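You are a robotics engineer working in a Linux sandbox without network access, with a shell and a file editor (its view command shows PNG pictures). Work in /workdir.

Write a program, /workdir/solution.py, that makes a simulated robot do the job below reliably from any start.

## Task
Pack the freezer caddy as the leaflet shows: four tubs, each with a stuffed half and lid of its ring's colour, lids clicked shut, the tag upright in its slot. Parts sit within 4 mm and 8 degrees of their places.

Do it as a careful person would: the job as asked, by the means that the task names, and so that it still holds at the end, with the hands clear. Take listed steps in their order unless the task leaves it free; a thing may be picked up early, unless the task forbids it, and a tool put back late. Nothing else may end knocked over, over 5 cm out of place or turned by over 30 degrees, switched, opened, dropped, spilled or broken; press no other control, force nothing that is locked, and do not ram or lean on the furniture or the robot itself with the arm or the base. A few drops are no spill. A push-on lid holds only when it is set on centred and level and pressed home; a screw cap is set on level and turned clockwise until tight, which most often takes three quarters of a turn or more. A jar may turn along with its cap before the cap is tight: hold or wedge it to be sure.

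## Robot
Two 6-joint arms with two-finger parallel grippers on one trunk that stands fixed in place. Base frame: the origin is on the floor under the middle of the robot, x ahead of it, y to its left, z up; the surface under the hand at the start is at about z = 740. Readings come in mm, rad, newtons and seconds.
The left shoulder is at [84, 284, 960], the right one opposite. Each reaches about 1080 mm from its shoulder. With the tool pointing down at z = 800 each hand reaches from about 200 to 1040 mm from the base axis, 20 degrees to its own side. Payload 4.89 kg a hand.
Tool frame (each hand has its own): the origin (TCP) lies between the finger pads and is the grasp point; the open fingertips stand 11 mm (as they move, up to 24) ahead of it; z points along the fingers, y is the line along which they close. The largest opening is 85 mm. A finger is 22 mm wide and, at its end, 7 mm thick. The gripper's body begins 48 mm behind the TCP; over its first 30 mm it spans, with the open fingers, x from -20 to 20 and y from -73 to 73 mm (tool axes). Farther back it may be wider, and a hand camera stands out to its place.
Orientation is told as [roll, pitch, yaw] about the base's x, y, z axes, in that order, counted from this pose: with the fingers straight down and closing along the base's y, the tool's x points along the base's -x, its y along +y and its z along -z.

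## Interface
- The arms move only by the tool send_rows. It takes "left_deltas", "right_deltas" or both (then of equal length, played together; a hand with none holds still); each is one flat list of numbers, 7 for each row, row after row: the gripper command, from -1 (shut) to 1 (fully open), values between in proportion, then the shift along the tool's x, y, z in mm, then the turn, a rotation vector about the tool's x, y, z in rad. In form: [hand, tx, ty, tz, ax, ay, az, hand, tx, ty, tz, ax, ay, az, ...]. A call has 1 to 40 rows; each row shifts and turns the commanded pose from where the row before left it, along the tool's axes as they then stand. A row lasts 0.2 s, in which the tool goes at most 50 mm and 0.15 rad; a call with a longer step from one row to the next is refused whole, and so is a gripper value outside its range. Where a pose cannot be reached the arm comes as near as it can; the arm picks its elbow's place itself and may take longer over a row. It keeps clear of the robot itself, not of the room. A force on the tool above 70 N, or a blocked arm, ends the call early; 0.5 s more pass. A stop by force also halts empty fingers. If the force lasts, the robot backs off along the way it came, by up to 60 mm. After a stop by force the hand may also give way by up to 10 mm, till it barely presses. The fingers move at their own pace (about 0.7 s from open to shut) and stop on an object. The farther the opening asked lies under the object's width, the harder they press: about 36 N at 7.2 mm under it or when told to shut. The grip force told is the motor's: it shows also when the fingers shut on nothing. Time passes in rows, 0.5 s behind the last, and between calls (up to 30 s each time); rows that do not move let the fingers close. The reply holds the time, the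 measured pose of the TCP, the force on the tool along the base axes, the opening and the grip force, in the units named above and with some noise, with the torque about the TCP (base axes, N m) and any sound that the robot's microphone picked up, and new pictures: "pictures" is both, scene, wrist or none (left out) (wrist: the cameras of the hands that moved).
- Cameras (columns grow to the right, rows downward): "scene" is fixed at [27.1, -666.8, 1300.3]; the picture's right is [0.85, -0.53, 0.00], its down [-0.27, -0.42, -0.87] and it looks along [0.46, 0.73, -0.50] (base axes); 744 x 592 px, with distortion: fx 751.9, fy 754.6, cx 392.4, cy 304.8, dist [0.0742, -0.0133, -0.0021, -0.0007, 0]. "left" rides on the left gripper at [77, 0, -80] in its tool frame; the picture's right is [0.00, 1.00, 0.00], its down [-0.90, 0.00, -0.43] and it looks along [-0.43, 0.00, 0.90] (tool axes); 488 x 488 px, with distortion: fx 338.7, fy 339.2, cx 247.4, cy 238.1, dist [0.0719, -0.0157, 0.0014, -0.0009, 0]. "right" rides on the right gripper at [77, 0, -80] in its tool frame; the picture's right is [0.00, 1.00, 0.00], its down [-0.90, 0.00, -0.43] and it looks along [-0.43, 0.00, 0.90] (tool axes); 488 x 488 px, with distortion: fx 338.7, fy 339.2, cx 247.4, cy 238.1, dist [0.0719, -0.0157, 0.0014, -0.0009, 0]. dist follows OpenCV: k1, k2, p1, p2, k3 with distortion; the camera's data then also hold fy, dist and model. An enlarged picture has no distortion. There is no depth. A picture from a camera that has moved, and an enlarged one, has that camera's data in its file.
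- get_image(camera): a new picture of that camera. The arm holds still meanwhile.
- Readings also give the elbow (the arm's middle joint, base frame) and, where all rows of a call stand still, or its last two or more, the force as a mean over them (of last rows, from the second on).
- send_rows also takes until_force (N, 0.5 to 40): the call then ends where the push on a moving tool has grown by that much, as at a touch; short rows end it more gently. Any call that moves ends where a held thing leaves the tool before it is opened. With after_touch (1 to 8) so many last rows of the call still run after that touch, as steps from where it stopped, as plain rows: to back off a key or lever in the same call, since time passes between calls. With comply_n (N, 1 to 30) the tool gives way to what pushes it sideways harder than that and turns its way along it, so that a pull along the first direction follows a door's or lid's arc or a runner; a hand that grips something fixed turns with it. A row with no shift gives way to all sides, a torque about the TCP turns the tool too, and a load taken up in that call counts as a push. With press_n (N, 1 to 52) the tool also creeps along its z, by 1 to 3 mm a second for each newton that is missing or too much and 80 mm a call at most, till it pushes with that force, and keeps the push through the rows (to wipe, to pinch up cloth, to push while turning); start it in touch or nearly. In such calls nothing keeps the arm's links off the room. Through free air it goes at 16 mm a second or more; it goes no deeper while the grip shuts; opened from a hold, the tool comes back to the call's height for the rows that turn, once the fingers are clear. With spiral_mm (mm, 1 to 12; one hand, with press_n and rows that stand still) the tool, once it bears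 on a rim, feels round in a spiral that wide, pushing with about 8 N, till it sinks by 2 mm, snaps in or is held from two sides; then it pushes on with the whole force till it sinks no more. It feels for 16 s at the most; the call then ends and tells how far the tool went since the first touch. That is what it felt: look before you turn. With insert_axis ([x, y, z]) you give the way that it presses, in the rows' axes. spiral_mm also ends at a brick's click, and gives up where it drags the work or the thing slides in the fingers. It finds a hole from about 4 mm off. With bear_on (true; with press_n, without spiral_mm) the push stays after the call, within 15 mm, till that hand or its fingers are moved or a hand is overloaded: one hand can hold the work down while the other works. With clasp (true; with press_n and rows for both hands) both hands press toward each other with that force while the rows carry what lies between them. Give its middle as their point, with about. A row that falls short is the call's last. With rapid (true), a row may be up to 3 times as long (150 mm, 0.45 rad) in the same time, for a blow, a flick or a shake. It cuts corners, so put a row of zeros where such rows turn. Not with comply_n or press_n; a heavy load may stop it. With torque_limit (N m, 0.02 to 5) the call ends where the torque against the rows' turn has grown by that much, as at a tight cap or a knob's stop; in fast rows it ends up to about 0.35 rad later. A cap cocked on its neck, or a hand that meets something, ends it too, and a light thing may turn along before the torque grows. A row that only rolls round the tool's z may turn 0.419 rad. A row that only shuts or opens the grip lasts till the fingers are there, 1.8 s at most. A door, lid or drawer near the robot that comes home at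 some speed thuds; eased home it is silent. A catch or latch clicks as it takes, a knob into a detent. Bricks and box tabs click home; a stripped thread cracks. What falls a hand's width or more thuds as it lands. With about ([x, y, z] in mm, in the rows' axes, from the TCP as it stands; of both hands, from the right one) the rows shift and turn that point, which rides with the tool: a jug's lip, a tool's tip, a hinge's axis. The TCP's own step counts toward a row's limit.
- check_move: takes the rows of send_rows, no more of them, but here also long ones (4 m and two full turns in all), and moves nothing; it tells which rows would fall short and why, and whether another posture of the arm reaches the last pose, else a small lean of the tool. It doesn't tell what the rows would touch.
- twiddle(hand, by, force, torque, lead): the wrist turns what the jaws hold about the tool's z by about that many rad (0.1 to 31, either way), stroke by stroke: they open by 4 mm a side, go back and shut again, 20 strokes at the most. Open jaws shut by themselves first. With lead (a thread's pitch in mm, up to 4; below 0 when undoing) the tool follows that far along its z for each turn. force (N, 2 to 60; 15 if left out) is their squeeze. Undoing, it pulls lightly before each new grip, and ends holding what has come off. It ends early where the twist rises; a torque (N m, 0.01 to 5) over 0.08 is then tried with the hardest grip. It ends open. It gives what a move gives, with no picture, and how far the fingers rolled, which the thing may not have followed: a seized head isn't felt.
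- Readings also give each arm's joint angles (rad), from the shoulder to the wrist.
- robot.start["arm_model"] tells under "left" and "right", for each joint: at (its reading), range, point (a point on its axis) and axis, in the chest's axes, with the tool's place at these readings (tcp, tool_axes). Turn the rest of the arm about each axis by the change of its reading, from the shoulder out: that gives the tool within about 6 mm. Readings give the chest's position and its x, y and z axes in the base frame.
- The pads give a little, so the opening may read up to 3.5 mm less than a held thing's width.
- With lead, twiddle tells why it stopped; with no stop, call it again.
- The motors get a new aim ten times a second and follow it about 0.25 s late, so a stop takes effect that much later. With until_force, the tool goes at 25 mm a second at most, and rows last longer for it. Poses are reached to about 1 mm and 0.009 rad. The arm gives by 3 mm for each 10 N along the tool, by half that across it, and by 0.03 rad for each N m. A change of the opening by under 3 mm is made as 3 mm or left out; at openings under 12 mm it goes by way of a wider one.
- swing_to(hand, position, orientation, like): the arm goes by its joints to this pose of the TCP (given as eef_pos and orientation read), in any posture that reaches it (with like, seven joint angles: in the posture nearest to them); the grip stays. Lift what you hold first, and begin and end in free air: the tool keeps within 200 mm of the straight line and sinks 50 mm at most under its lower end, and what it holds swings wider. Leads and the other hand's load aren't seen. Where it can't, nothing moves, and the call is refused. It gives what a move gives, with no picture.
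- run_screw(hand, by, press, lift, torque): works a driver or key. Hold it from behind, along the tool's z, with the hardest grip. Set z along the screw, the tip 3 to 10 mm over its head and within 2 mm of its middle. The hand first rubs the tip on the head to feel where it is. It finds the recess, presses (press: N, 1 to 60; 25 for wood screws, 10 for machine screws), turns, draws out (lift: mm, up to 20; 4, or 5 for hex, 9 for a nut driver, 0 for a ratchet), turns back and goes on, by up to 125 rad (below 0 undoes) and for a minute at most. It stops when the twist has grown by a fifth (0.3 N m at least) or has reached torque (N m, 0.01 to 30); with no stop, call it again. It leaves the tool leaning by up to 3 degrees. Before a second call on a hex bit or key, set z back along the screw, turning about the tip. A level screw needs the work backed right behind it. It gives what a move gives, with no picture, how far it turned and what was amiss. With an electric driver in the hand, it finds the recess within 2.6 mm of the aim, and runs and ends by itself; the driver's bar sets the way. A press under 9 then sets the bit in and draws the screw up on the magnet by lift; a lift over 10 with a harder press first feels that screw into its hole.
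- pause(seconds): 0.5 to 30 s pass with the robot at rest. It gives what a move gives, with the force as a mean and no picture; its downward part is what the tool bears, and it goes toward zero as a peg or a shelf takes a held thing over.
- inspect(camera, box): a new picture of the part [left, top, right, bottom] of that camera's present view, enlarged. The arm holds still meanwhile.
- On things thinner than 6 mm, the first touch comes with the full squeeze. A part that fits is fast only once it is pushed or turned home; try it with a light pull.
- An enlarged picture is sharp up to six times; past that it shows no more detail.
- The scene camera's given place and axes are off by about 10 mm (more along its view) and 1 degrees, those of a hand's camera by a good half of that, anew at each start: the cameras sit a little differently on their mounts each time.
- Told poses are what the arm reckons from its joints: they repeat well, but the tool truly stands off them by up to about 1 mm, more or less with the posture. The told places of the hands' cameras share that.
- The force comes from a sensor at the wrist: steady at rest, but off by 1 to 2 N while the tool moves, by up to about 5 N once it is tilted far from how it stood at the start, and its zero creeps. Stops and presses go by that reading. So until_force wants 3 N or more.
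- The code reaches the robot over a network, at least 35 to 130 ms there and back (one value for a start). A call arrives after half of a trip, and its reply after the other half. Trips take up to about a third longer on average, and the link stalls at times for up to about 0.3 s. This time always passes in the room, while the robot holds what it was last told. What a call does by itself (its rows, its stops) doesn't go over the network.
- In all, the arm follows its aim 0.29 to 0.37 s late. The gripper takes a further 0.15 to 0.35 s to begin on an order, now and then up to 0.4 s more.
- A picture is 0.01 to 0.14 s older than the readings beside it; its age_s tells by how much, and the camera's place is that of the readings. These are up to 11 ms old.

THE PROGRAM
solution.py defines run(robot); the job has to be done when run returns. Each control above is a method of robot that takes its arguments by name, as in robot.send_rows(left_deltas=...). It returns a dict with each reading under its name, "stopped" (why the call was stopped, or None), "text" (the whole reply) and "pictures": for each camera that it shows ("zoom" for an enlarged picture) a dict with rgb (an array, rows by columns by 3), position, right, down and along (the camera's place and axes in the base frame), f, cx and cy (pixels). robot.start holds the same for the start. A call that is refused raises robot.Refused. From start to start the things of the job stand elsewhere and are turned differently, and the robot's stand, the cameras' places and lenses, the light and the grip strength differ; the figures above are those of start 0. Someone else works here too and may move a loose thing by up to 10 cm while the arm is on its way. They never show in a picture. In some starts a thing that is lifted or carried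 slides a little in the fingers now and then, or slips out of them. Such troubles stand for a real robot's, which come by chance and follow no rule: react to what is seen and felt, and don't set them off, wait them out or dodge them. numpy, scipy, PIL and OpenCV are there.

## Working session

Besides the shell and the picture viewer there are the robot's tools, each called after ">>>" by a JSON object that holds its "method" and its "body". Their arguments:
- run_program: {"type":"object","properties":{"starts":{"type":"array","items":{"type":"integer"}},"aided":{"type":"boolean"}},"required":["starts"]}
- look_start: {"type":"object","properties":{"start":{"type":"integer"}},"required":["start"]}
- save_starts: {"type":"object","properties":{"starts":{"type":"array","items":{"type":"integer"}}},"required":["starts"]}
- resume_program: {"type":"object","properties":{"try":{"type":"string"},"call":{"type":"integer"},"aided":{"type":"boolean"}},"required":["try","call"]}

Start 0 reads:
time_s: 0.0
left_eef_pos: [637.6, 385.6, 1010.9]
left_orientation: [0.0, 0.0, -0.001]
left_ft_force: [0.0, 0.0, 0.0]
left_torque: [0.0, 0.0, 0.0]
left_opening: 85.2
left_grip_force: 0.1
left_joint angles: [-0.175, 0.215, 0.0, 1.676, 1.888, 1.571, -0.176]
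left_elbow: [149.9, 429.0, 1375.1]
right_eef_pos: [538.0, -157.3, 1058.9]
right_orientation: [0.002, -0.002, -0.002]
right_ft_force: [0.0, 0.0, 0.0]
right_torque: [0.0, 0.0, 0.0]
right_opening: 85.2
right_grip_force: 0.1
right_joint angles: [0.255, 0.106, 0.0, 1.674, 1.782, 1.569, 0.255]
right_elbow: [101.8, -401.9, 1383.0]
chest position: [-0.1, -0.2, 959.8]
chest axes: [[1.0, -0.0004, 0.0], [0.0004, 1.0, 0.0], [0.0, 0.0, 1.0]]
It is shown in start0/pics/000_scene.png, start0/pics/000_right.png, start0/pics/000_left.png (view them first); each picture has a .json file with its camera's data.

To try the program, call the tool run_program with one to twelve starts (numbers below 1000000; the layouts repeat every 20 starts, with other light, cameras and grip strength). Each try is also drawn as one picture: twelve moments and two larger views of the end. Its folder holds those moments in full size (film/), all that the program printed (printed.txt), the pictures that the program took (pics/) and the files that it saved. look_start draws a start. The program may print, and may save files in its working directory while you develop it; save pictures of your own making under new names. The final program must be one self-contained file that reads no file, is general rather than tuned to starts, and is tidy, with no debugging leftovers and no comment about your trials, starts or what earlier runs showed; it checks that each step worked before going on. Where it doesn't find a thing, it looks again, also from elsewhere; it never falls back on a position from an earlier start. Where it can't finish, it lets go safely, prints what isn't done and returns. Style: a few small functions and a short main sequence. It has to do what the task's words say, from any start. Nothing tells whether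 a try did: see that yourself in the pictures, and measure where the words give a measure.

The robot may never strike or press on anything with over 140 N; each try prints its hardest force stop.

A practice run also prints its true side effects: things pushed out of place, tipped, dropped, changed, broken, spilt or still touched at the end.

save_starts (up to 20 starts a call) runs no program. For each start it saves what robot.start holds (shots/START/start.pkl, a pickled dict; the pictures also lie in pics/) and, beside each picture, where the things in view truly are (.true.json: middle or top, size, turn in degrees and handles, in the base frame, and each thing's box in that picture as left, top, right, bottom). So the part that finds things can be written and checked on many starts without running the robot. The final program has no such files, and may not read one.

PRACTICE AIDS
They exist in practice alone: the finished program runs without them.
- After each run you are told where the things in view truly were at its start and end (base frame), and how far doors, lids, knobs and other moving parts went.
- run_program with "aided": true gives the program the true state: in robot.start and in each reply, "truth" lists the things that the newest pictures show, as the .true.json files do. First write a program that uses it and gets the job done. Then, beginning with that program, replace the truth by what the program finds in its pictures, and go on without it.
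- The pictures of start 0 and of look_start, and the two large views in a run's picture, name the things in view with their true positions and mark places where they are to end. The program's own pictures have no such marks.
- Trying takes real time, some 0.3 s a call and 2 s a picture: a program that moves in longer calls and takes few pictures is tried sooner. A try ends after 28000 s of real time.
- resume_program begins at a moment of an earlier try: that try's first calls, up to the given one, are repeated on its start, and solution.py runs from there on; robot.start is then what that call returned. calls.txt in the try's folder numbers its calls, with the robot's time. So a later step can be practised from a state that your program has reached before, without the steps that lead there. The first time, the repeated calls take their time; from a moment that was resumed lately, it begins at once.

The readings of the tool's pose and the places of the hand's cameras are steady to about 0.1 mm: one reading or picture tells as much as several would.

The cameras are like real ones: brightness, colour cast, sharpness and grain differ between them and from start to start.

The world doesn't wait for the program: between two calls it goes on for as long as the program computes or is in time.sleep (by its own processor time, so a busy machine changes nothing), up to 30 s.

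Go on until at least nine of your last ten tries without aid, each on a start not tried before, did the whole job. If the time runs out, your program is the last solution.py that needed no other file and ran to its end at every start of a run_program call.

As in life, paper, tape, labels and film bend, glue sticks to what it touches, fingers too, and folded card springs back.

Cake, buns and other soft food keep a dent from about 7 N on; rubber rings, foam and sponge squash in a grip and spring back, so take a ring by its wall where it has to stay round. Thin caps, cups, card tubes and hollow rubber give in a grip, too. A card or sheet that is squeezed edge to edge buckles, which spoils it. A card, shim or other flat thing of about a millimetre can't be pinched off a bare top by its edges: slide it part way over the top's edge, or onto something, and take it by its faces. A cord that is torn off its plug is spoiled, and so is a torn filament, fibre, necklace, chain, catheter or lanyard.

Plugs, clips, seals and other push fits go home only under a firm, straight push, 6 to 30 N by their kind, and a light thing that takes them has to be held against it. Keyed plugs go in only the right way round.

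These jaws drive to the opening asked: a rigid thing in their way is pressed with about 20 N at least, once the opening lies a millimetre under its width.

```bash
cd /workdir; ls -laR . | head -50; cat start0/pics/*.json | head -200; nproc; free -g; python3 -c "import cv2, scipy, numpy; print(cv2.__version__, scipy.__version__, numpy.__version__)"
```

```text
.:
total 16
drwxr-xr-x  4 agent agent 4096 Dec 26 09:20 .
drwxr-xr-x 22 root  root  4096 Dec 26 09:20 ..
drwxr-xr-x  2 agent agent 4096 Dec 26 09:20 pics
drwxr-xr-x  3 agent agent 4096 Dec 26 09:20 start0

./pics:
total 8
drwxr-xr-x 2 agent agent 4096 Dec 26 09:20 .
drwxr-xr-x 4 agent agent 4096 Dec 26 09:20 ..

./start0:
total 12
drwxr-xr-x 3 agent agent 4096 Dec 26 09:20 .
drwxr-xr-x 4 agent agent 4096 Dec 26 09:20 ..
drwxr-xr-x 2 agent agent 4096 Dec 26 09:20 pics

./start0/pics:
total 1328
drwxr-xr-x 2 agent agent   4096 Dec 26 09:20 .
drwxr-xr-x 3 agent agent   4096 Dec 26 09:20 ..
-rw-r--r-- 1 agent agent    274 Jan  1  1970 000_left.json
-rw-r--r-- 1 agent agent 291798 Jan  1  1970 000_left.png
-rw-r--r-- 1 agent agent    272 Jan  1  1970 000_right.json
-rw-r--r-- 1 agent agent 369821 Jan  1  1970 000_right.png
-rw-r--r-- 1 agent agent    275 Jan  1  1970 000_scene.json
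-rw-r--r-- 1 agent agent 669566 Jan  1  1970 000_scene.png
{"position": [560.3, 385.0, 1090.6], "right": [0.0011, 1.0, -0.0002], "down": [0.9027, -0.0008, 0.4303], "along": [0.4303, -0.0007, -0.9027], "f": 338.7, "cx": 247.4, "cy": 238.1, "fy": 339.2, "dist": [0.0719, -0.0157, 0.0014, -0.0009, 0], "model": "radial", "age_s": 0.049}{"position": [461.3, -157.3, 1137.7], "right": [0.0008, 1.0, 0.0015], "down": [0.9024, -0.0013, 0.4309], "along": [0.4309, 0.001, -0.9024], "f": 338.7, "cx": 247.4, "cy": 238.1, "fy": 339.2, "dist": [0.0719, -0.0157, 0.0014, -0.0009, 0], "model": "radial", "age_s": 0.029}{"position": [27.1, -666.8, 1300.3], "right": [0.8465, -0.5324, 0.0], "down": [-0.2654, -0.422, -0.8669], "along": [0.4615, 0.7338, -0.4986], "f": 751.9, "cx": 392.4, "cy": 304.8, "fy": 754.6, "dist": [0.0742, -0.0133, -0.0021, -0.0007, 0], "model": "radial", "age_s": 0.047}2
               total        used        free      shared  buff/cache   available
Mem:               3           0           3           0           0           3
Swap:              0           0           0
4.12.0 1.16.1 2.3.5
```

View /workdir/start0/pics/000_scene.png

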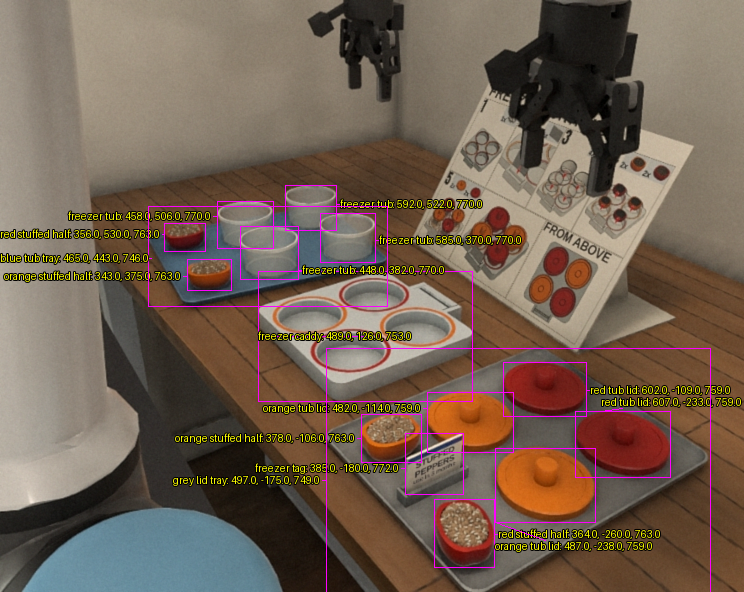

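View /workdir/start0/pics/000_right.png

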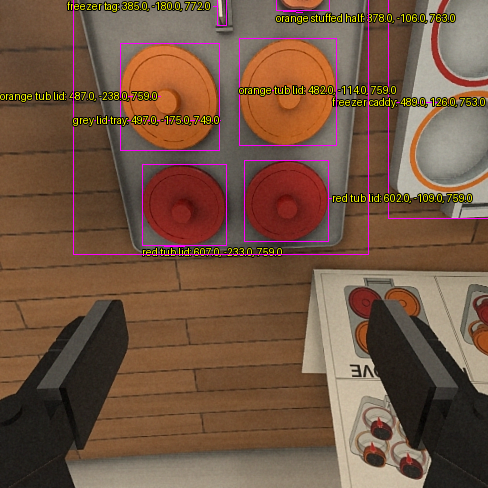

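View /workdir/start0/pics/000_left.png

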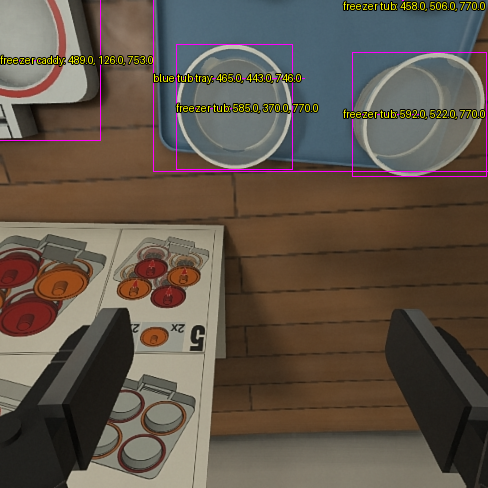

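>>> {"method": "save_starts", "body": {"starts": [0,1,2,3,4,5,6,7,8,9,10,11,12,13,14,15,16,17,18,19]}}

```text
shots/0: start.pkl, pics/000_scene.true.json, pics/000_right.true.json, pics/000_left.true.json
shots/1: start.pkl, pics/000_scene.true.json, pics/000_right.true.json, pics/000_left.true.json
shots/2: start.pkl, pics/000_scene.true.json, pics/000_right.true.json, pics/000_left.true.json
shots/3: start.pkl, pics/000_scene.true.json, pics/000_right.true.json, pics/000_left.true.json
shots/4: start.pkl, pics/000_scene.true.json, pics/000_right.true.json, pics/000_left.true.json
shots/5: start.pkl, pics/000_scene.true.json, pics/000_right.true.json, pics/000_left.true.json
shots/6: start.pkl, pics/000_scene.true.json, pics/000_right.true.json, pics/000_left.true.json
shots/7: start.pkl, pics/000_scene.true.json, pics/000_right.true.json, pics/000_left.true.json
shots/8: start.pkl, pics/000_scene.true.json, pics/000_right.true.json, pics/000_left.true.json
shots/9: start.pkl, pics/000_scene.true.json, pics/000_right.true.json, pics/000_left.true.json
shots/10: start.pkl, pics/000_scene.true.json, pics/000_right.true.json, pics/000_left.true.json
shots/11: start.pkl, pics/000_scene.true.json, pics/000_right.true.json, pics/000_left.true.json
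shots/12: start.pkl, pics/000_scene.true.json, pics/000_right.true.json, pics/000_left.true.json
shots/13: start.pkl, pics/000_scene.true.json, pics/000_right.true.json, pics/000_left.true.json
shots/14: start.pkl, pics/000_scene.true.json, pics/000_right.true.json, pics/000_left.true.json
shots/15: start.pkl, pics/000_scene.true.json, pics/000_right.true.json, pics/000_left.true.json
shots/16: start.pkl, pics/000_scene.true.json, pics/000_right.true.json, pics/000_left.true.json
shots/17: start.pkl, pics/000_scene.true.json, pics/000_right.true.json, pics/000_left.true.json
shots/18: start.pkl, pics/000_scene.true.json, pics/000_right.true.json, pics/000_left.true.json
shots/19: start.pkl, pics/000_scene.true.json, pics/000_right.true.json, pics/000_left.true.json
```

```bash
cd /workdir; ls shots/0 shots/0/pics; cat shots/0/pics/000_scene.true.json; python3 -c "
import pickle
d=pickle.load(open('shots/0/start.pkl','rb'))
for k,v in d.items():
    if k=='pictures':
        for c,p in v.items(): print(c,{a:(b if a!='rgb' else b.shape) for a,b in p.items()})
    else: print(k,v)
"
```

```text
shots/0:
pics
start.pkl

shots/0/pics:
000_left.json
000_left.png
000_left.true.json
000_right.json
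000_right.png
000_right.true.json
000_scene.json
000_scene.png
000_scene.true.json
{"time_s": 0.0, "things": [{"name": "freezer caddy", "centre": [489.0, 126.0, 753.0], "size": [230.0, 250.0, 26.0], "yaw": 93.0, "tilt": 0, "foot_top_z": [740.0, 766.0], "box": [258, 271, 472, 401]}, {"name": "freezer tub", "centre": [592.0, 522.0, 770.0], "size": [92.0, 92.0, 52.0], "yaw": -120.0, "tilt": 0, "foot_top_z": [744.0, 796.0], "box": [285, 185, 336, 230]}, {"name": "red stuffed half", "centre": [356.0, 530.0, 763.0], "size": [68.0, 52.0, 39.0], "yaw": 3.0, "tilt": 0, "foot_top_z": [744.0, 783.0], "box": [164, 223, 205, 251]}, {"name": "freezer tub", "centre": [585.0, 370.0, 770.0], "size": [92.0, 92.0, 52.0], "yaw": 160.0, "tilt": 0, "foot_top_z": [744.0, 796.0], "box": [320, 213, 375, 262]}, {"name": "orange stuffed half", "centre": [378.0, -106.0, 763.0], "size": [68.0, 52.0, 39.0], "yaw": -4.0, "tilt": 0, "foot_top_z": [744.0, 783.0], "box": [361, 414, 421, 462]}, {"name": "freezer tub", "centre": [458.0, 506.0, 770.0], "size": [92.0, 92.0, 52.0], "yaw": -95.0, "tilt": 0, "foot_top_z": [744.0, 796.0], "box": [217, 201, 273, 248]}, {"name": "orange stuffed half", "centre": [343.0, 375.0, 763.0], "size": [68.0, 52.0, 39.0], "yaw": -14.0, "tilt": 0, "foot_top_z": [744.0, 783.0], "box": [187, 259, 231, 290]}, {"name": "freezer tub", "centre": [448.0, 382.0, 770.0], "size": [92.0, 92.0, 52.0], "yaw": -95.0, "tilt": 0, "foot_top_z": [744.0, 796.0], "box": [240, 226, 298, 279]}, {"name": "red stuffed half", "centre": [364.0, -260.0, 763.0], "size": [68.0, 52.0, 39.0], "yaw": 72.0, "tilt": 0, "foot_top_z": [744.0, 783.0], "box": [434, 499, 494, 567]}, {"name": "freezer tag", "centre": [385.0, -180.0, 772.0], "size": [70.0, 3.0, 56.0], "yaw": 2.0, "tilt": 0, "foot_top_z": [744.0, 800.0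], "box": [405, 433, 463, 494]}, {"name": "red tub lid", "centre": [602.0, -109.0, 759.0], "size": [101.0, 101.0, 30.0], "yaw": -88.0, "tilt": 0, "foot_top_z": [744.0, 774.0], "box": [503, 362, 586, 416]}, {"name": "orange tub lid", "centre": [482.0, -114.0, 759.0], "size": [101.0, 101.0, 30.0], "yaw": -88.0, "tilt": 0, "foot_top_z": [744.0, 774.0], "box": [427, 392, 513, 452]}, {"name": "orange tub lid", "centre": [487.0, -238.0, 759.0], "size": [101.0, 101.0, 30.0], "yaw": -88.0, "tilt": 0, "foot_top_z": [744.0, 774.0], "box": [495, 448, 595, 522]}, {"name": "red tub lid", "centre": [607.0, -233.0, 759.0], "size": [101.0, 101.0, 30.0], "yaw": -88.0, "tilt": 0, "foot_top_z": [744.0, 774.0], "box": [575, 411, 670, 477]}, {"name": "grey lid tray", "centre": [497.0, -175.0, 749.0], "size": [270.0, 340.0, 18.0], "yaw": -88.0, "tilt": 0, "foot_top_z": [740.0, 758.0], "box": [326, 348, 710, 599]}, {"name": "blue tub tray", "centre": [465.0, 443.0, 746.0], "size": [270.0, 340.0, 12.0], "yaw": -95.0, "tilt": 0, "foot_top_z": [740.0, 752.0], "box": [148, 206, 387, 306]}]}stopped None
text time_s: 0.0
left_eef_pos: [637.6, 385.6, 1010.9]
left_orientation: [0.0, 0.0, -0.001]
left_ft_force: [0.0, 0.0, 0.0]
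left_torque: [0.0, 0.0, 0.0]
left_opening: 85.2
left_grip_force: 0.1
left_joint angles: [-0.175, 0.215, 0.0, 1.676, 1.888, 1.571, -0.176]
left_elbow: [149.9, 429.0, 1375.1]
right_eef_pos: [538.0, -157.3, 1058.9]
right_orientation: [0.002, -0.002, -0.002]
right_ft_force: [0.0, 0.0, 0.0]
right_torque: [0.0, 0.0, 0.0]
right_opening: 85.2
right_grip_force: 0.1
right_joint angles: [0.255, 0.106, 0.0, 1.674, 1.782, 1.569, 0.255]
right_elbow: [101.8, -401.9, 1383.0]
chest position: [-0.1, -0.2, 959.8]
chest axes: [[1.0, -0.0004, 0.0], [0.0004, 1.0, 0.0], [0.0, 0.0, 1.0]]
time_s 0.0
left_eef_pos [637.6, 385.6, 1010.9]
left_orientation [0.0, 0.0, -0.001]
left_ft_force [0.0, 0.0, 0.0]
left_torque [0.0, 0.0, 0.0]
left_opening 85.2
left_grip_force 0.1
left_joint angles [-0.175, 0.215, 0.0, 1.676, 1.888, 1.571, -0.176]
left_elbow [149.9, 429.0, 1375.1]
right_eef_pos [538.0, -157.3, 1058.9]
right_orientation [0.002, -0.002, -0.002]
right_ft_force [0.0, 0.0, 0.0]
right_torque [0.0, 0.0, 0.0]
right_opening 85.2
right_grip_force 0.1
right_joint angles [0.255, 0.106, 0.0, 1.674, 1.782, 1.569, 0.255]
right_elbow [101.8, -401.9, 1383.0]
chest position [-0.1, -0.2, 959.8]
chest axes [[1.0, -0.0004, 0.0], [0.0004, 1.0, 0.0], [0.0, 0.0, 1.0]]
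scene {'position': array([  27.1, -666.8, 1300.3]), 'right': array([ 0.8465, -0.5324,  0.    ]), 'down': array([-0.2654, -0.422 , -0.8669]), 'along': array([ 0.4615,  0.7338, -0.4986]), 'f': 751.9, 'cx': 392.4, 'cy': 304.8, 'fy': 754.6, 'dist': array([ 0.0742, -0.0133, -0.0021, -0.0007,  0.    ]), 'model': 'radial', 'age_s': 0.047, 'rgb': (592, 744, 3)}
right {'position': array([ 461.3, -157.3, 1137.7]), 'right': array([8.0e-04, 1.0e+00, 1.5e-03]), 'down': array([ 0.9024, -0.0013,  0.4309]), 'along': array([ 0.4309,  0.001 , -0.9024]), 'f': 338.7, 'cx': 247.4, 'cy': 238.1, 'fy': 339.2, 'dist': array([ 0.0719, -0.0157,  0.0014, -0.0009,  0.    ]), 'model': 'radial', 'age_s': 0.029, 'rgb': (488, 488, 3)}
left {'position': array([ 560.3,  385. , 1090.6]), 'right': array([ 1.1e-03,  1.0e+00, -2.0e-04]), 'down': array([ 9.027e-01, -8.000e-04,  4.303e-01]), 'along': array([ 4.303e-01, -7.000e-04, -9.027e-01]), 'f': 338.7, 'cx': 247.4, 'cy': 238.1, 'fy': 339.2, 'dist': array([ 0.0719, -0.0157,  0.0014, -0.0009,  0.    ]), 'model': 'radial', 'age_s': 0.049, 'rgb': (488, 488, 3)}
arm_model {'left': {'at': [-0.17488, 0.21398, 0.0, 1.67464, 1.8888, 1.57027, -0.17575], 'range': [[-2.96706, 2.96706], [-1.65806, 1.95477], [0.0, 0.0], [0.03491, 2.86234], [-1.15192, 4.76475], [-2.96706, 2.96706], [-3.05433, 3.05433]], 'point': [[60.0, 420.0, 0.0], [84.0, 284.1, 0.0], [84.0, 284.1, 0.0], [150.1, 428.8, 415.3], [516.8, 493.6, 292.8], [538.9, 368.5, 292.8], [637.4, 385.9, 192.8]], 'axis': [[0.0, 0.0, -1.0], [-0.174, 0.9847, 0.0], [0.0, 0.0, 0.0], [-0.174, 0.9847, 0.0], [0.174, -0.9847, 0.0], [0.9847, 0.174, 0.0002], [-0.0002, 0.0004, 1.0]], 'slides': [False, False, False, False, False, False, False], 'tcp': [637.4, 385.8, 50.8], 'tool_axes': [[-1.0, 0.0008, -0.0002], [0.0008, 1.0, -0.0004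], [0.0002, -0.0004, -1.0]]}, 'right': {'at': [0.25447, 0.10664, 0.0, 1.67464, 1.78268, 1.56975, 0.25499], 'range': [[-2.96706, 2.96706], [-1.65806, 1.95477], [0.0, 0.0], [0.03491, 2.86234], [-1.15192, 4.76475], [-2.96706, 2.96706], [-3.05433, 3.05433]], 'point': [[60.0, -420.0, 0.0], [25.3, -286.4, 0.0], [25.3, -286.4, 0.0], [102.0, -401.8, 422.6], [473.1, -305.4, 340.7], [441.1, -182.5, 340.7], [538.0, -157.2, 240.8]], 'axis': [[0.0, 0.0, 1.0], [-0.2517, 0.9678, 0.0], [0.0, 0.0, 0.0], [-0.2517, 0.9678, 0.0], [0.2517, -0.9678, 0.0], [-0.9678, -0.2517, -0.0013], [0.001, 0.0013, -1.0]], 'slides': [False, False, False, False, False, False, False], 'tcp': [538.1, -157.0, 98.7], 'tool_axes': [[-1.0, 0.0007, -0.001], [0.0007, 1.0, 0.0013], [0.001, 0.0013, -1.0]]}}
```

```bash
cd /workdir; mkdir -p my; python3 -c "
import pickle, numpy as np, cv2
ims=[]
for s in range(20):
    d=pickle.load(open(f'shots/{s}/start.pkl','rb'))
    im=d['pictures']['scene']['rgb'][:,:,::-1].copy()
    cv2.putText(im,str(s),(10,40),0,1.3,(0,255,0),3)
    ims.append(im)
print(set(i.shape for i in ims))
for k in range(0,20,4):
    m=np.vstack([np.hstack(ims[k:k+2]),np.hstack(ims[k+2:k+4])])
    cv2.imwrite(f'my/scenes{k}.png',m)
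"
```

```text
{(592, 744, 3)}
```

View /workdir/my/scenes0.png

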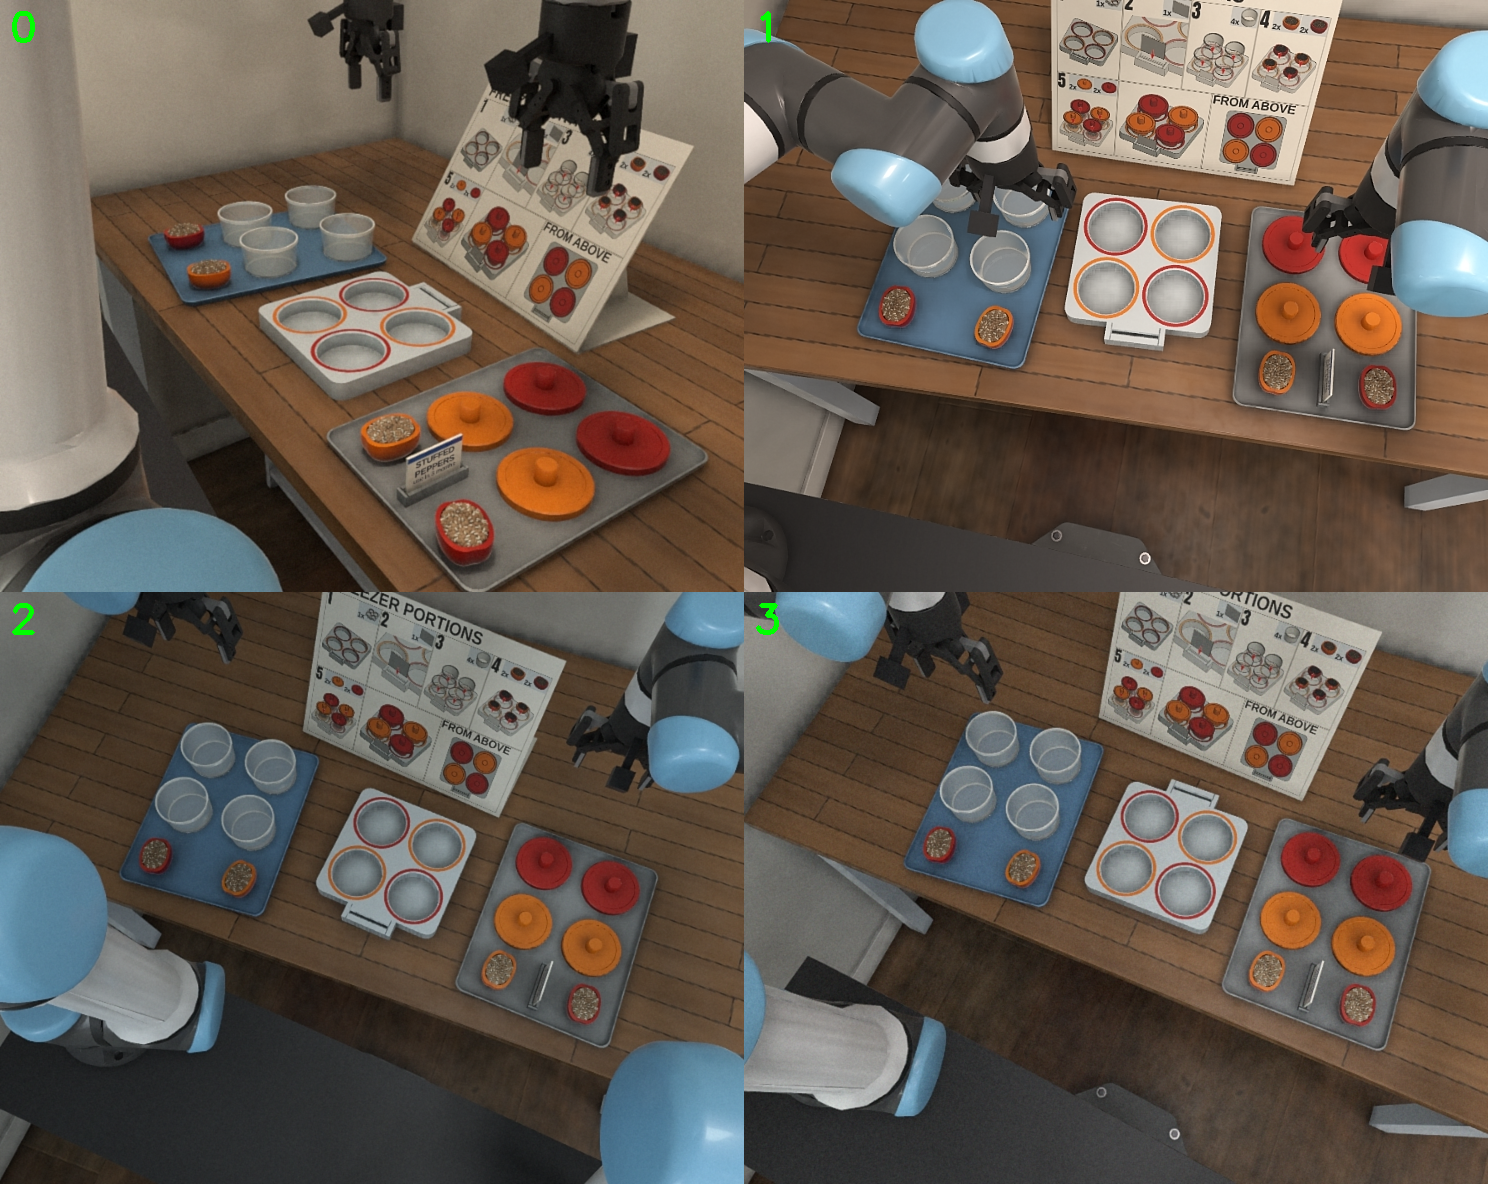

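View /workdir/my/scenes4.png

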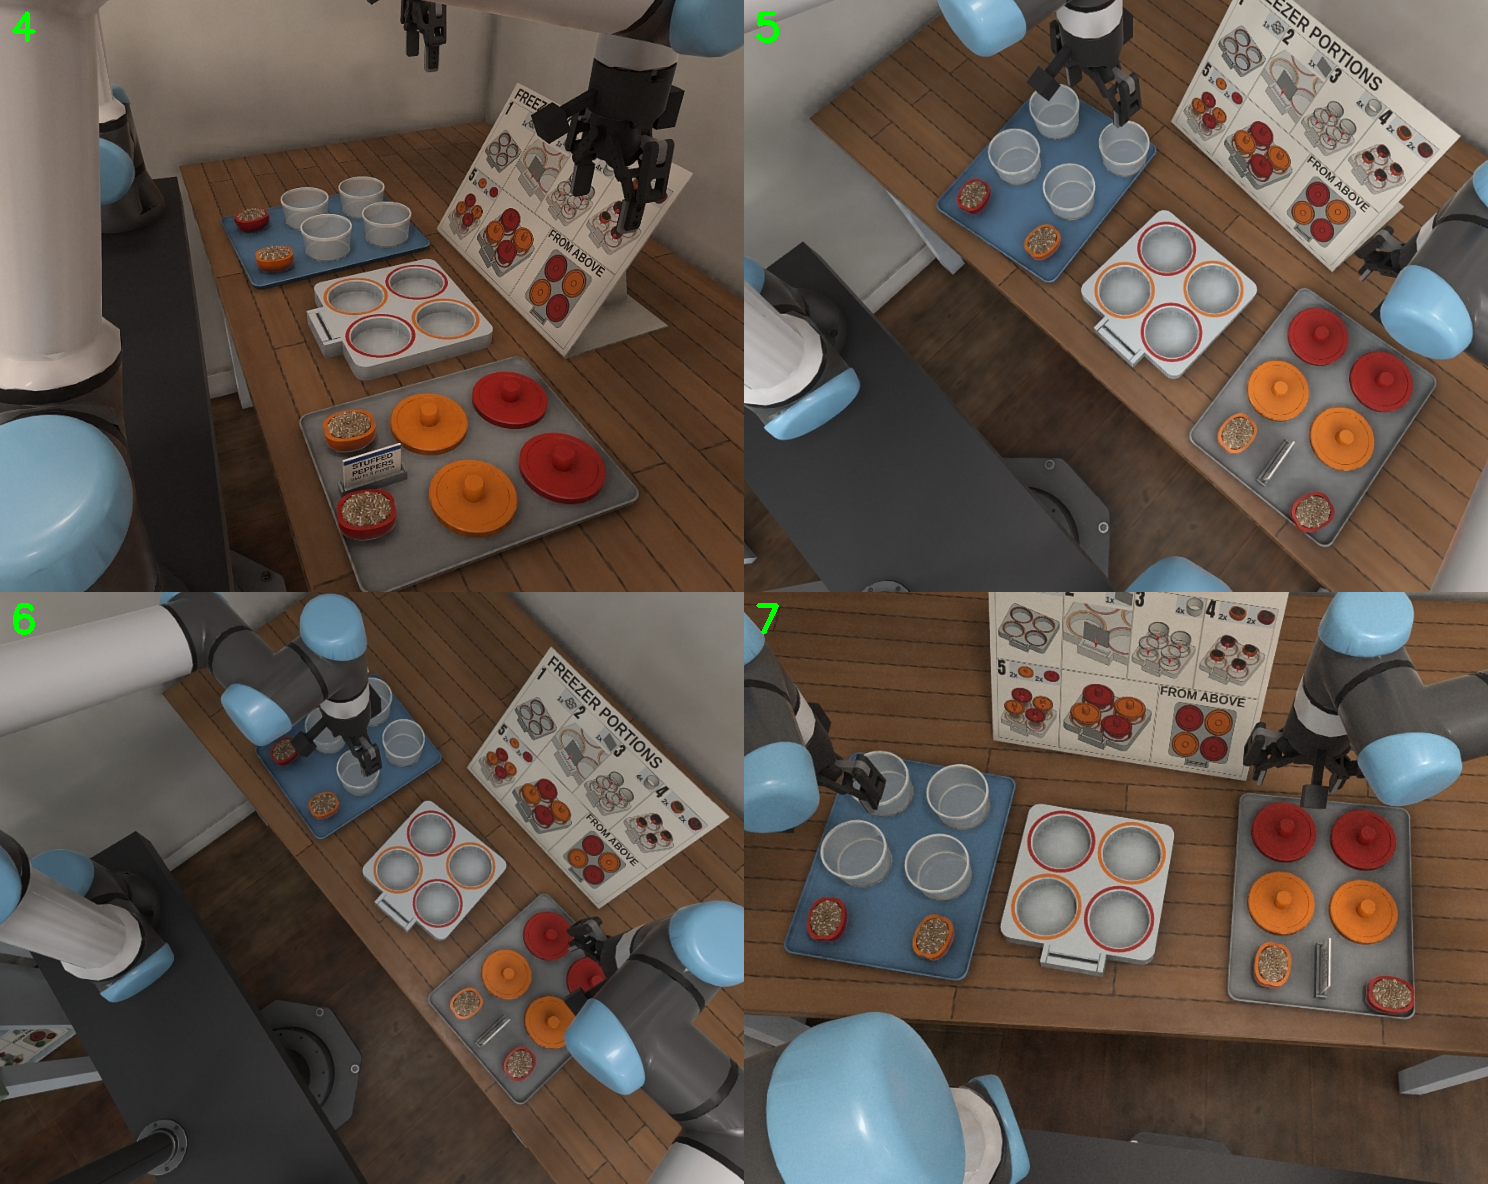

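```bash
cd /workdir; python3 -c "
import pickle, json
for s in range(20):
    d=pickle.load(open(f'shots/{s}/start.pkl','rb'))
    th={}
    for c in ['scene','left','right']:
        for t in json.load(open(f'shots/{s}/pics/000_{c}.true.json'))['things']:
            th[(t['name'],tuple(t['centre']))]=t
    print('---',s,d['left_eef_pos'],d['right_eef_pos'],d['left_orientation'],d['chest position'],d['pictures']['scene']['position'], len(th))
    print('; '.join(f\"{k[0].replace('freezer ','').replace('stuffed ','').replace('tub lid','lid')} {int(t['centre'][0])},{int(t['centre'][1])} y{int(t['yaw'])}\" for k,t in sorted(th.items())))
    if s<20: print(set((k[0].split()[-1],tuple(t['size']),tuple(t['foot_top_z'])) for k,t in th.items()) if s in(1,2,7) else '')
"
```

```text
--- 0 [637.6, 385.6, 1010.9] [538.0, -157.3, 1058.9] [0.0, 0.0, -0.001] [-0.1, -0.2, 959.8] [  27.1 -666.8 1300.3] 16
blue tub tray 465,443 y-95; caddy 489,126 y93; tag 385,-180 y2; tub 448,382 y-95; tub 458,506 y-95; tub 585,370 y160; tub 592,522 y-120; grey lid tray 497,-175 y-88; orange half 343,375 y-14; orange half 378,-106 y-4; orange lid 482,-114 y-88; orange lid 487,-238 y-88; red half 356,530 y3; red half 364,-260 y72; red lid 602,-109 y-88; red lid 607,-233 y-88

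--- 1 [546.5, 124.5, 1022.9] [541.5, -281.8, 1082.2] [0.0, 0.0, 0.0] [-0.2, 0.1, 960.3] [ 172.7 -110.5 1773.6] 16
blue tub tray 573,262 y-90; caddy 601,-21 y-85; tag 484,-326 y4; tub 561,200 y-90; tub 562,324 y-90; tub 681,199 y-90; tub 682,323 y-90; grey lid tray 596,-319 y-86; orange half 457,185 y-9; orange half 475,-253 y-2; orange lid 580,-258 y-86; orange lid 588,-382 y-86; red half 458,341 y8; red half 485,-400 y9; red lid 700,-251 y-86; red lid 708,-374 y-86
{('half', (68.0, 52.0, 39.0), (744.0, 783.0)), ('caddy', (230.0, 250.0, 26.0), (740.0, 766.0)), ('tag', (70.0, 3.0, 56.0), (744.0, 800.0)), ('tray', (270.0, 340.0, 18.0), (740.0, 758.0)), ('tub', (92.0, 92.0, 52.0), (744.0, 796.0)), ('lid', (101.0, 101.0, 30.0), (744.0, 774.0)), ('tray', (270.0, 340.0, 12.0), (740.0, 752.0))}
--- 2 [557.7, 455.1, 1090.6] [637.6, -140.1, 1033.7] [0.0, 0.0, 0.0] [-0.0, 0.0, 960.1] [  89.9  -32.2 1807.8] 16
blue tub tray 457,457 y-83; caddy 486,124 y-91; tag 385,-188 y1; tub 437,517 y-83; tub 453,394 y-83; tub 556,533 y-83; tub 572,410 y-83; grey lid tray 497,-187 y-89; orange half 352,365 y-2; orange half 380,-114 y-5; orange lid 484,-125 y-89; orange lid 486,-249 y-89; red half 332,520 y15; red half 382,-263 y6; red lid 604,-123 y-89; red lid 606,-247 y-89
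{('half', (68.0, 52.0, 39.0), (744.0, 783.0)), ('caddy', (230.0, 250.0, 26.0), (740.0, 766.0)), ('tag', (70.0, 3.0, 56.0), (744.0, 800.0)), ('tray', (270.0, 340.0, 18.0), (740.0, 758.0)), ('tub', (92.0, 92.0, 52.0), (744.0, 796.0)), ('lid', (101.0, 101.0, 30.0), (744.0, 774.0)), ('tray', (270.0, 340.0, 12.0), (740.0, 752.0))}
--- 3 [558.7, 423.4, 1086.4] [628.1, -174.8, 1056.7] [0.0, 0.0, -0.002] [-0.0, -0.1, 959.9] [ 176.3  -45.3 1780. ] 16
blue tub tray 554,431 y-81; caddy 604,124 y94; tag 481,-187 y5; tub 532,490 y-81; tub 552,367 y-81; tub 650,509 y-81; tub 670,387 y-81; grey lid tray 593,-177 y-85; orange half 452,335 y0; orange half 471,-114 y-1; orange lid 575,-117 y-85; orange lid 586,-240 y-85; red half 427,489 y17; red half 483,-261 y10; red lid 695,-106 y-85; red lid 706,-230 y-85

--- 4 [586.6, 271.9, 1071.9] [621.4, -218.1, 1039.2] [0.0, 0.0, 0.0] [-0.0, 0.1, 959.9] [ 213.3 -760.4 1369.2] 16
caddy 454,24 y-86; leaflet 744,76 y-84; tag 334,-276 y4; tub 392,386 y-83; tub 406,263 y-83; tub 512,400 y-83; tub 526,277 y-83; grey lid tray 446,-269 y-86; orange half 305,236 y-2; orange half 325,-202 y-2; orange lid 430,-208 y-86; orange lid 438,-332 y-86; red half 287,391 y15; red half 312,-328 y171; red lid 550,-201 y-86; red lid 558,-324 y-86

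--- 5 [595.5, 268.3, 1058.0] [682.4, -200.3, 1016.8] [0.0, 0.0, 0.0] [-0.1, -0.0, 959.9] [ 245.2 -164.  1801.9] 16
blue tub tray 558,386 y-79; caddy 541,68 y-88; tag 470,-254 y7; tub 534,445 y-79; tub 557,323 y-79; tub 652,467 y-79; tub 690,319 y-124; grey lid tray 581,-240 y-83; orange half 458,-181 y1; orange half 458,288 y2; orange lid 562,-180 y-83; orange lid 577,-303 y-83; red half 429,441 y19; red half 453,-340 y-17; red lid 681,-166 y-83; red lid 696,-289 y-83

--- 6 [579.4, 343.1, 1002.4] [650.1, -182.4, 1064.5] [0.0, 0.0, -0.002] [-0.0, -0.2, 960.1] [ 378.   -84.7 1831.9] 16
blue tub tray 630,469 y-90; caddy 611,135 y-77; tag 519,-197 y5; tub 618,407 y-90; tub 619,531 y-90; tub 738,406 y-90; tub 739,530 y-90; grey lid tray 631,-186 y-85; orange half 508,-123 y-1; orange half 514,392 y-9; orange lid 613,-126 y-85; orange lid 625,-249 y-85; red half 515,548 y8; red half 522,-271 y10; red lid 732,-114 y-85; red lid 744,-238 y-85

--- 7 [507.3, 524.2, 988.1] [610.7, -40.4, 985.9] [0.0, 0.0, -0.002] [0.1, 0.3, 959.9] [ 114.9  130.9 1805.6] 16
blue tub tray 531,506 y-93; caddy 516,223 y-93; tag 434,-134 y1; tub 516,445 y-93; tub 522,568 y-93; tub 635,438 y-93; tub 642,562 y-93; grey lid tray 546,-133 y-89; orange half 411,434 y-12; orange half 429,-60 y-5; orange lid 534,-71 y-89; orange lid 535,-195 y-89; red half 406,-229 y88; red half 419,590 y5; red lid 654,-69 y-89; red lid 655,-193 y-89
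{('half', (68.0, 52.0, 39.0), (744.0, 783.0)), ('caddy', (230.0, 250.0, 26.0), (740.0, 766.0)), ('tag', (70.0, 3.0, 56.0), (744.0, 800.0)), ('tray', (270.0, 340.0, 18.0), (740.0, 758.0)), ('tub', (92.0, 92.0, 52.0), (744.0, 796.0)), ('lid', (101.0, 101.0, 30.0), (744.0, 774.0)), ('tray', (270.0, 340.0, 12.0), (740.0, 752.0))}
--- 8 [611.0, 396.8, 1041.3] [621.3, -99.9, 984.0] [0.0, 0.0, 0.002] [-0.1, -0.0, 960.0] [ 264.9  224.8 1836.8] 16
blue tub tray 550,471 y-79; caddy 591,162 y-84; tag 471,-200 y5; tub 527,530 y-79; tub 551,408 y-79; tub 644,553 y-79; tub 681,407 y-106; grey lid tray 583,-190 y-85; orange half 452,372 y2; orange half 461,-127 y-1; orange lid 565,-130 y-85; orange lid 577,-253 y-85; red half 421,525 y19; red half 474,-275 y10; red lid 685,-119 y-85; red lid 696,-243 y-85

--- 9 [524.1, 198.5, 1083.2] [528.7, -185.6, 987.2] [0.0, 0.0, -0.002] [-0.1, 0.2, 960.0] [ 145.7  346.6 2166.7] 16
blue tub tray 569,351 y-92; caddy 561,12 y-90; tag 468,-311 y8; tub 555,290 y-92; tub 558,414 y-92; tub 675,286 y-92; tub 689,421 y63; grey lid tray 579,-295 y-82; orange half 450,276 y-11; orange half 454,-238 y2; orange lid 558,-235 y-82; orange lid 576,-358 y-82; red half 455,432 y6; red half 475,-385 y13; red lid 677,-218 y-82; red lid 695,-340 y-82

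--- 10 [654.5, 377.8, 1071.7] [523.8, -200.6, 1082.2] [0.0, 0.0, 0.0] [0.0, -0.0, 960.1] [ 186.4  258.7 1813.9] 16
blue tub tray 462,367 y-83; caddy 435,47 y-94; tag 384,-276 y4; tub 443,427 y-83; tub 458,304 y-83; tub 562,442 y-83; tub 577,318 y-83; grey lid tray 496,-269 y-86; orange half 356,276 y-2; orange half 376,-202 y-2; orange lid 480,-208 y-86; orange lid 488,-332 y-86; red half 338,431 y15; red half 385,-350 y9; red lid 600,-200 y-86; red lid 608,-324 y-86

--- 11 [623.6, 206.9, 1085.1] [636.8, -325.6, 1066.6] [0.0, 0.0, -0.002] [0.1, -0.1, 960.1] [ 121.2 -391.3 1652.7] 16
blue tub tray 554,322 y-87; caddy 540,34 y-83; tag 479,-277 y6; tub 539,383 y-87; tub 545,260 y-87; tub 659,390 y-87; tub 665,266 y-87; grey lid tray 591,-265 y-84; orange half 443,238 y-6; orange half 468,-203 y0; orange lid 572,-205 y-84; orange lid 585,-328 y-84; red half 434,394 y11; red half 483,-351 y11; red lid 692,-193 y-84; red lid 704,-316 y-84

--- 12 [480.6, 354.7, 1063.9] [630.3, -159.2, 1039.3] [0.0, 0.002, 0.0] [0.1, -0.0, 960.0] [-207.9 -801.3 2128.7] 16
blue tub tray 554,452 y-78; caddy 585,137 y94; tag 484,-176 y4; tub 529,510 y-78; tub 555,389 y-78; tub 647,535 y-78; tub 672,414 y-78; grey lid tray 596,-169 y-86; orange half 456,352 y3; orange half 476,-103 y-2; orange lid 580,-108 y-86; orange lid 588,-232 y-86; red half 424,505 y20; red half 485,-250 y9; red lid 700,-101 y-86; red lid 708,-224 y-86

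--- 13 [524.4, 198.4, 1073.1] [641.8, -234.9, 1055.5] [0.0, 0.0, 0.0] [-0.1, 0.2, 959.9] [-125.  -956.2 2166.9] 16
blue tub tray 528,345 y-90; caddy 517,56 y-89; tag 434,-276 y4; tub 516,283 y-90; tub 516,407 y-90; tub 636,283 y-90; tub 636,407 y-90; grey lid tray 546,-269 y-86; orange half 412,266 y-9; orange half 425,-203 y-2; orange lid 530,-208 y-86; orange lid 538,-332 y-86; red half 411,422 y8; red half 415,-368 y98; red lid 650,-201 y-86; red lid 658,-324 y-86

--- 14 [520.7, 308.6, 1009.6] [513.6, -225.3, 1091.9] [0.002, 0.002, -0.002] [-0.1, -0.1, 959.9] [ 300.8   70.  1840.9] 16
blue tub tray 555,360 y-89; caddy 559,61 y80; tag 486,-234 y1; tub 542,422 y-89; tub 544,298 y-89; tub 662,424 y-89; tub 679,272 y-177; grey lid tray 598,-232 y-89; orange half 440,281 y-8; orange half 481,-160 y-5; orange lid 585,-171 y-89; orange lid 587,-295 y-89; red half 438,437 y9; red half 468,-340 y-161; red lid 705,-168 y-89; red lid 707,-292 y-89

--- 15 [684.6, 264.9, 983.2] [534.6, -168.0, 1065.8] [0.0, 0.0, 0.0] [-0.0, -0.1, 960.0] [ 128.7 -679.6 1422.2] 16
blue tub tray 509,333 y-80; caddy 544,32 y-88; leaflet 844,93 y-84; tag 427,-260 y1; tub 487,392 y-80; tub 508,270 y-80; tub 605,413 y-80; tub 626,291 y-80; orange half 408,237 y1; orange half 422,-186 y-5; orange lid 526,-196 y-89; orange lid 529,-320 y-89; red half 382,391 y18; red half 417,-362 y-21; red lid 646,-194 y-89; red lid 649,-318 y-89

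--- 16 [587.1, 219.7, 1010.8] [534.0, -272.0, 1081.6] [0.0, 0.0, 0.0] [0.1, -0.1, 960.1] [ 142.9 -974.  1689.9] 16
blue tub tray 462,314 y-87; caddy 480,18 y-92; tag 366,-295 y7; tub 447,375 y-87; tub 454,251 y-87; tub 567,382 y-87; tub 574,259 y-87; grey lid tray 478,-282 y-83; orange half 351,229 y-6; orange half 354,-222 y1; orange lid 459,-222 y-83; orange lid 473,-345 y-83; red half 342,385 y11; red half 344,-367 y-99; red lid 578,-208 y-83; red lid 592,-331 y-83

--- 17 [655.4, 290.2, 1030.9] [526.1, -192.6, 1087.9] [0.0, 0.0, 0.0] [-0.1, -0.0, 960.0] [ 262.2   49.3 1840. ] 16
blue tub tray 494,387 y-84; caddy 504,90 y-86; leaflet 814,153 y-97; tag 434,-233 y3; tub 476,447 y-84; tub 489,324 y-84; tub 596,459 y-84; tub 616,347 y-3; orange half 387,298 y-3; orange half 426,-159 y-3; orange lid 531,-166 y-87; orange lid 536,-290 y-87; red half 371,453 y14; red half 433,-307 y8; red lid 650,-161 y-87; red lid 656,-285 y-87

--- 18 [690.1, 237.6, 990.1] [595.1, -198.4, 1079.9] [0.0, 0.0, 0.0] [-0.1, -0.0, 960.0] [  10.7 -696.6 1909.7] 16
blue tub tray 423,362 y-95; caddy 418,55 y-92; leaflet 738,17 y-87; tag 332,-289 y3; tub 406,302 y-95; tub 417,425 y-95; tub 525,291 y-95; tub 537,414 y-95; grey lid tray 444,-283 y-87; orange half 325,-215 y-3; orange lid 429,-222 y-87; orange lid 435,-346 y-87; red half 315,451 y3; red half 332,-363 y8; red lid 549,-216 y-87; red lid 555,-340 y-87

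--- 19 [515.6, 221.6, 1070.3] [652.3, -269.4, 1052.5] [0.0, 0.0, 0.002] [-0.1, 0.0, 960.0] [ 229.4 -724.1 1437.9] 16
blue tub tray 457,338 y-83; caddy 523,37 y-90; tag 379,-273 y2; tub 438,398 y-83; tub 452,275 y-83; tub 555,434 y41; tub 591,264 y125; grey lid tray 491,-269 y-88; orange half 351,247 y-2; orange half 372,-199 y-4; orange lid 477,-207 y-88; orange lid 481,-331 y-88; red half 333,402 y15; red half 378,-347 y7; red lid 597,-203 y-88; red lid 601,-326 y-88
```

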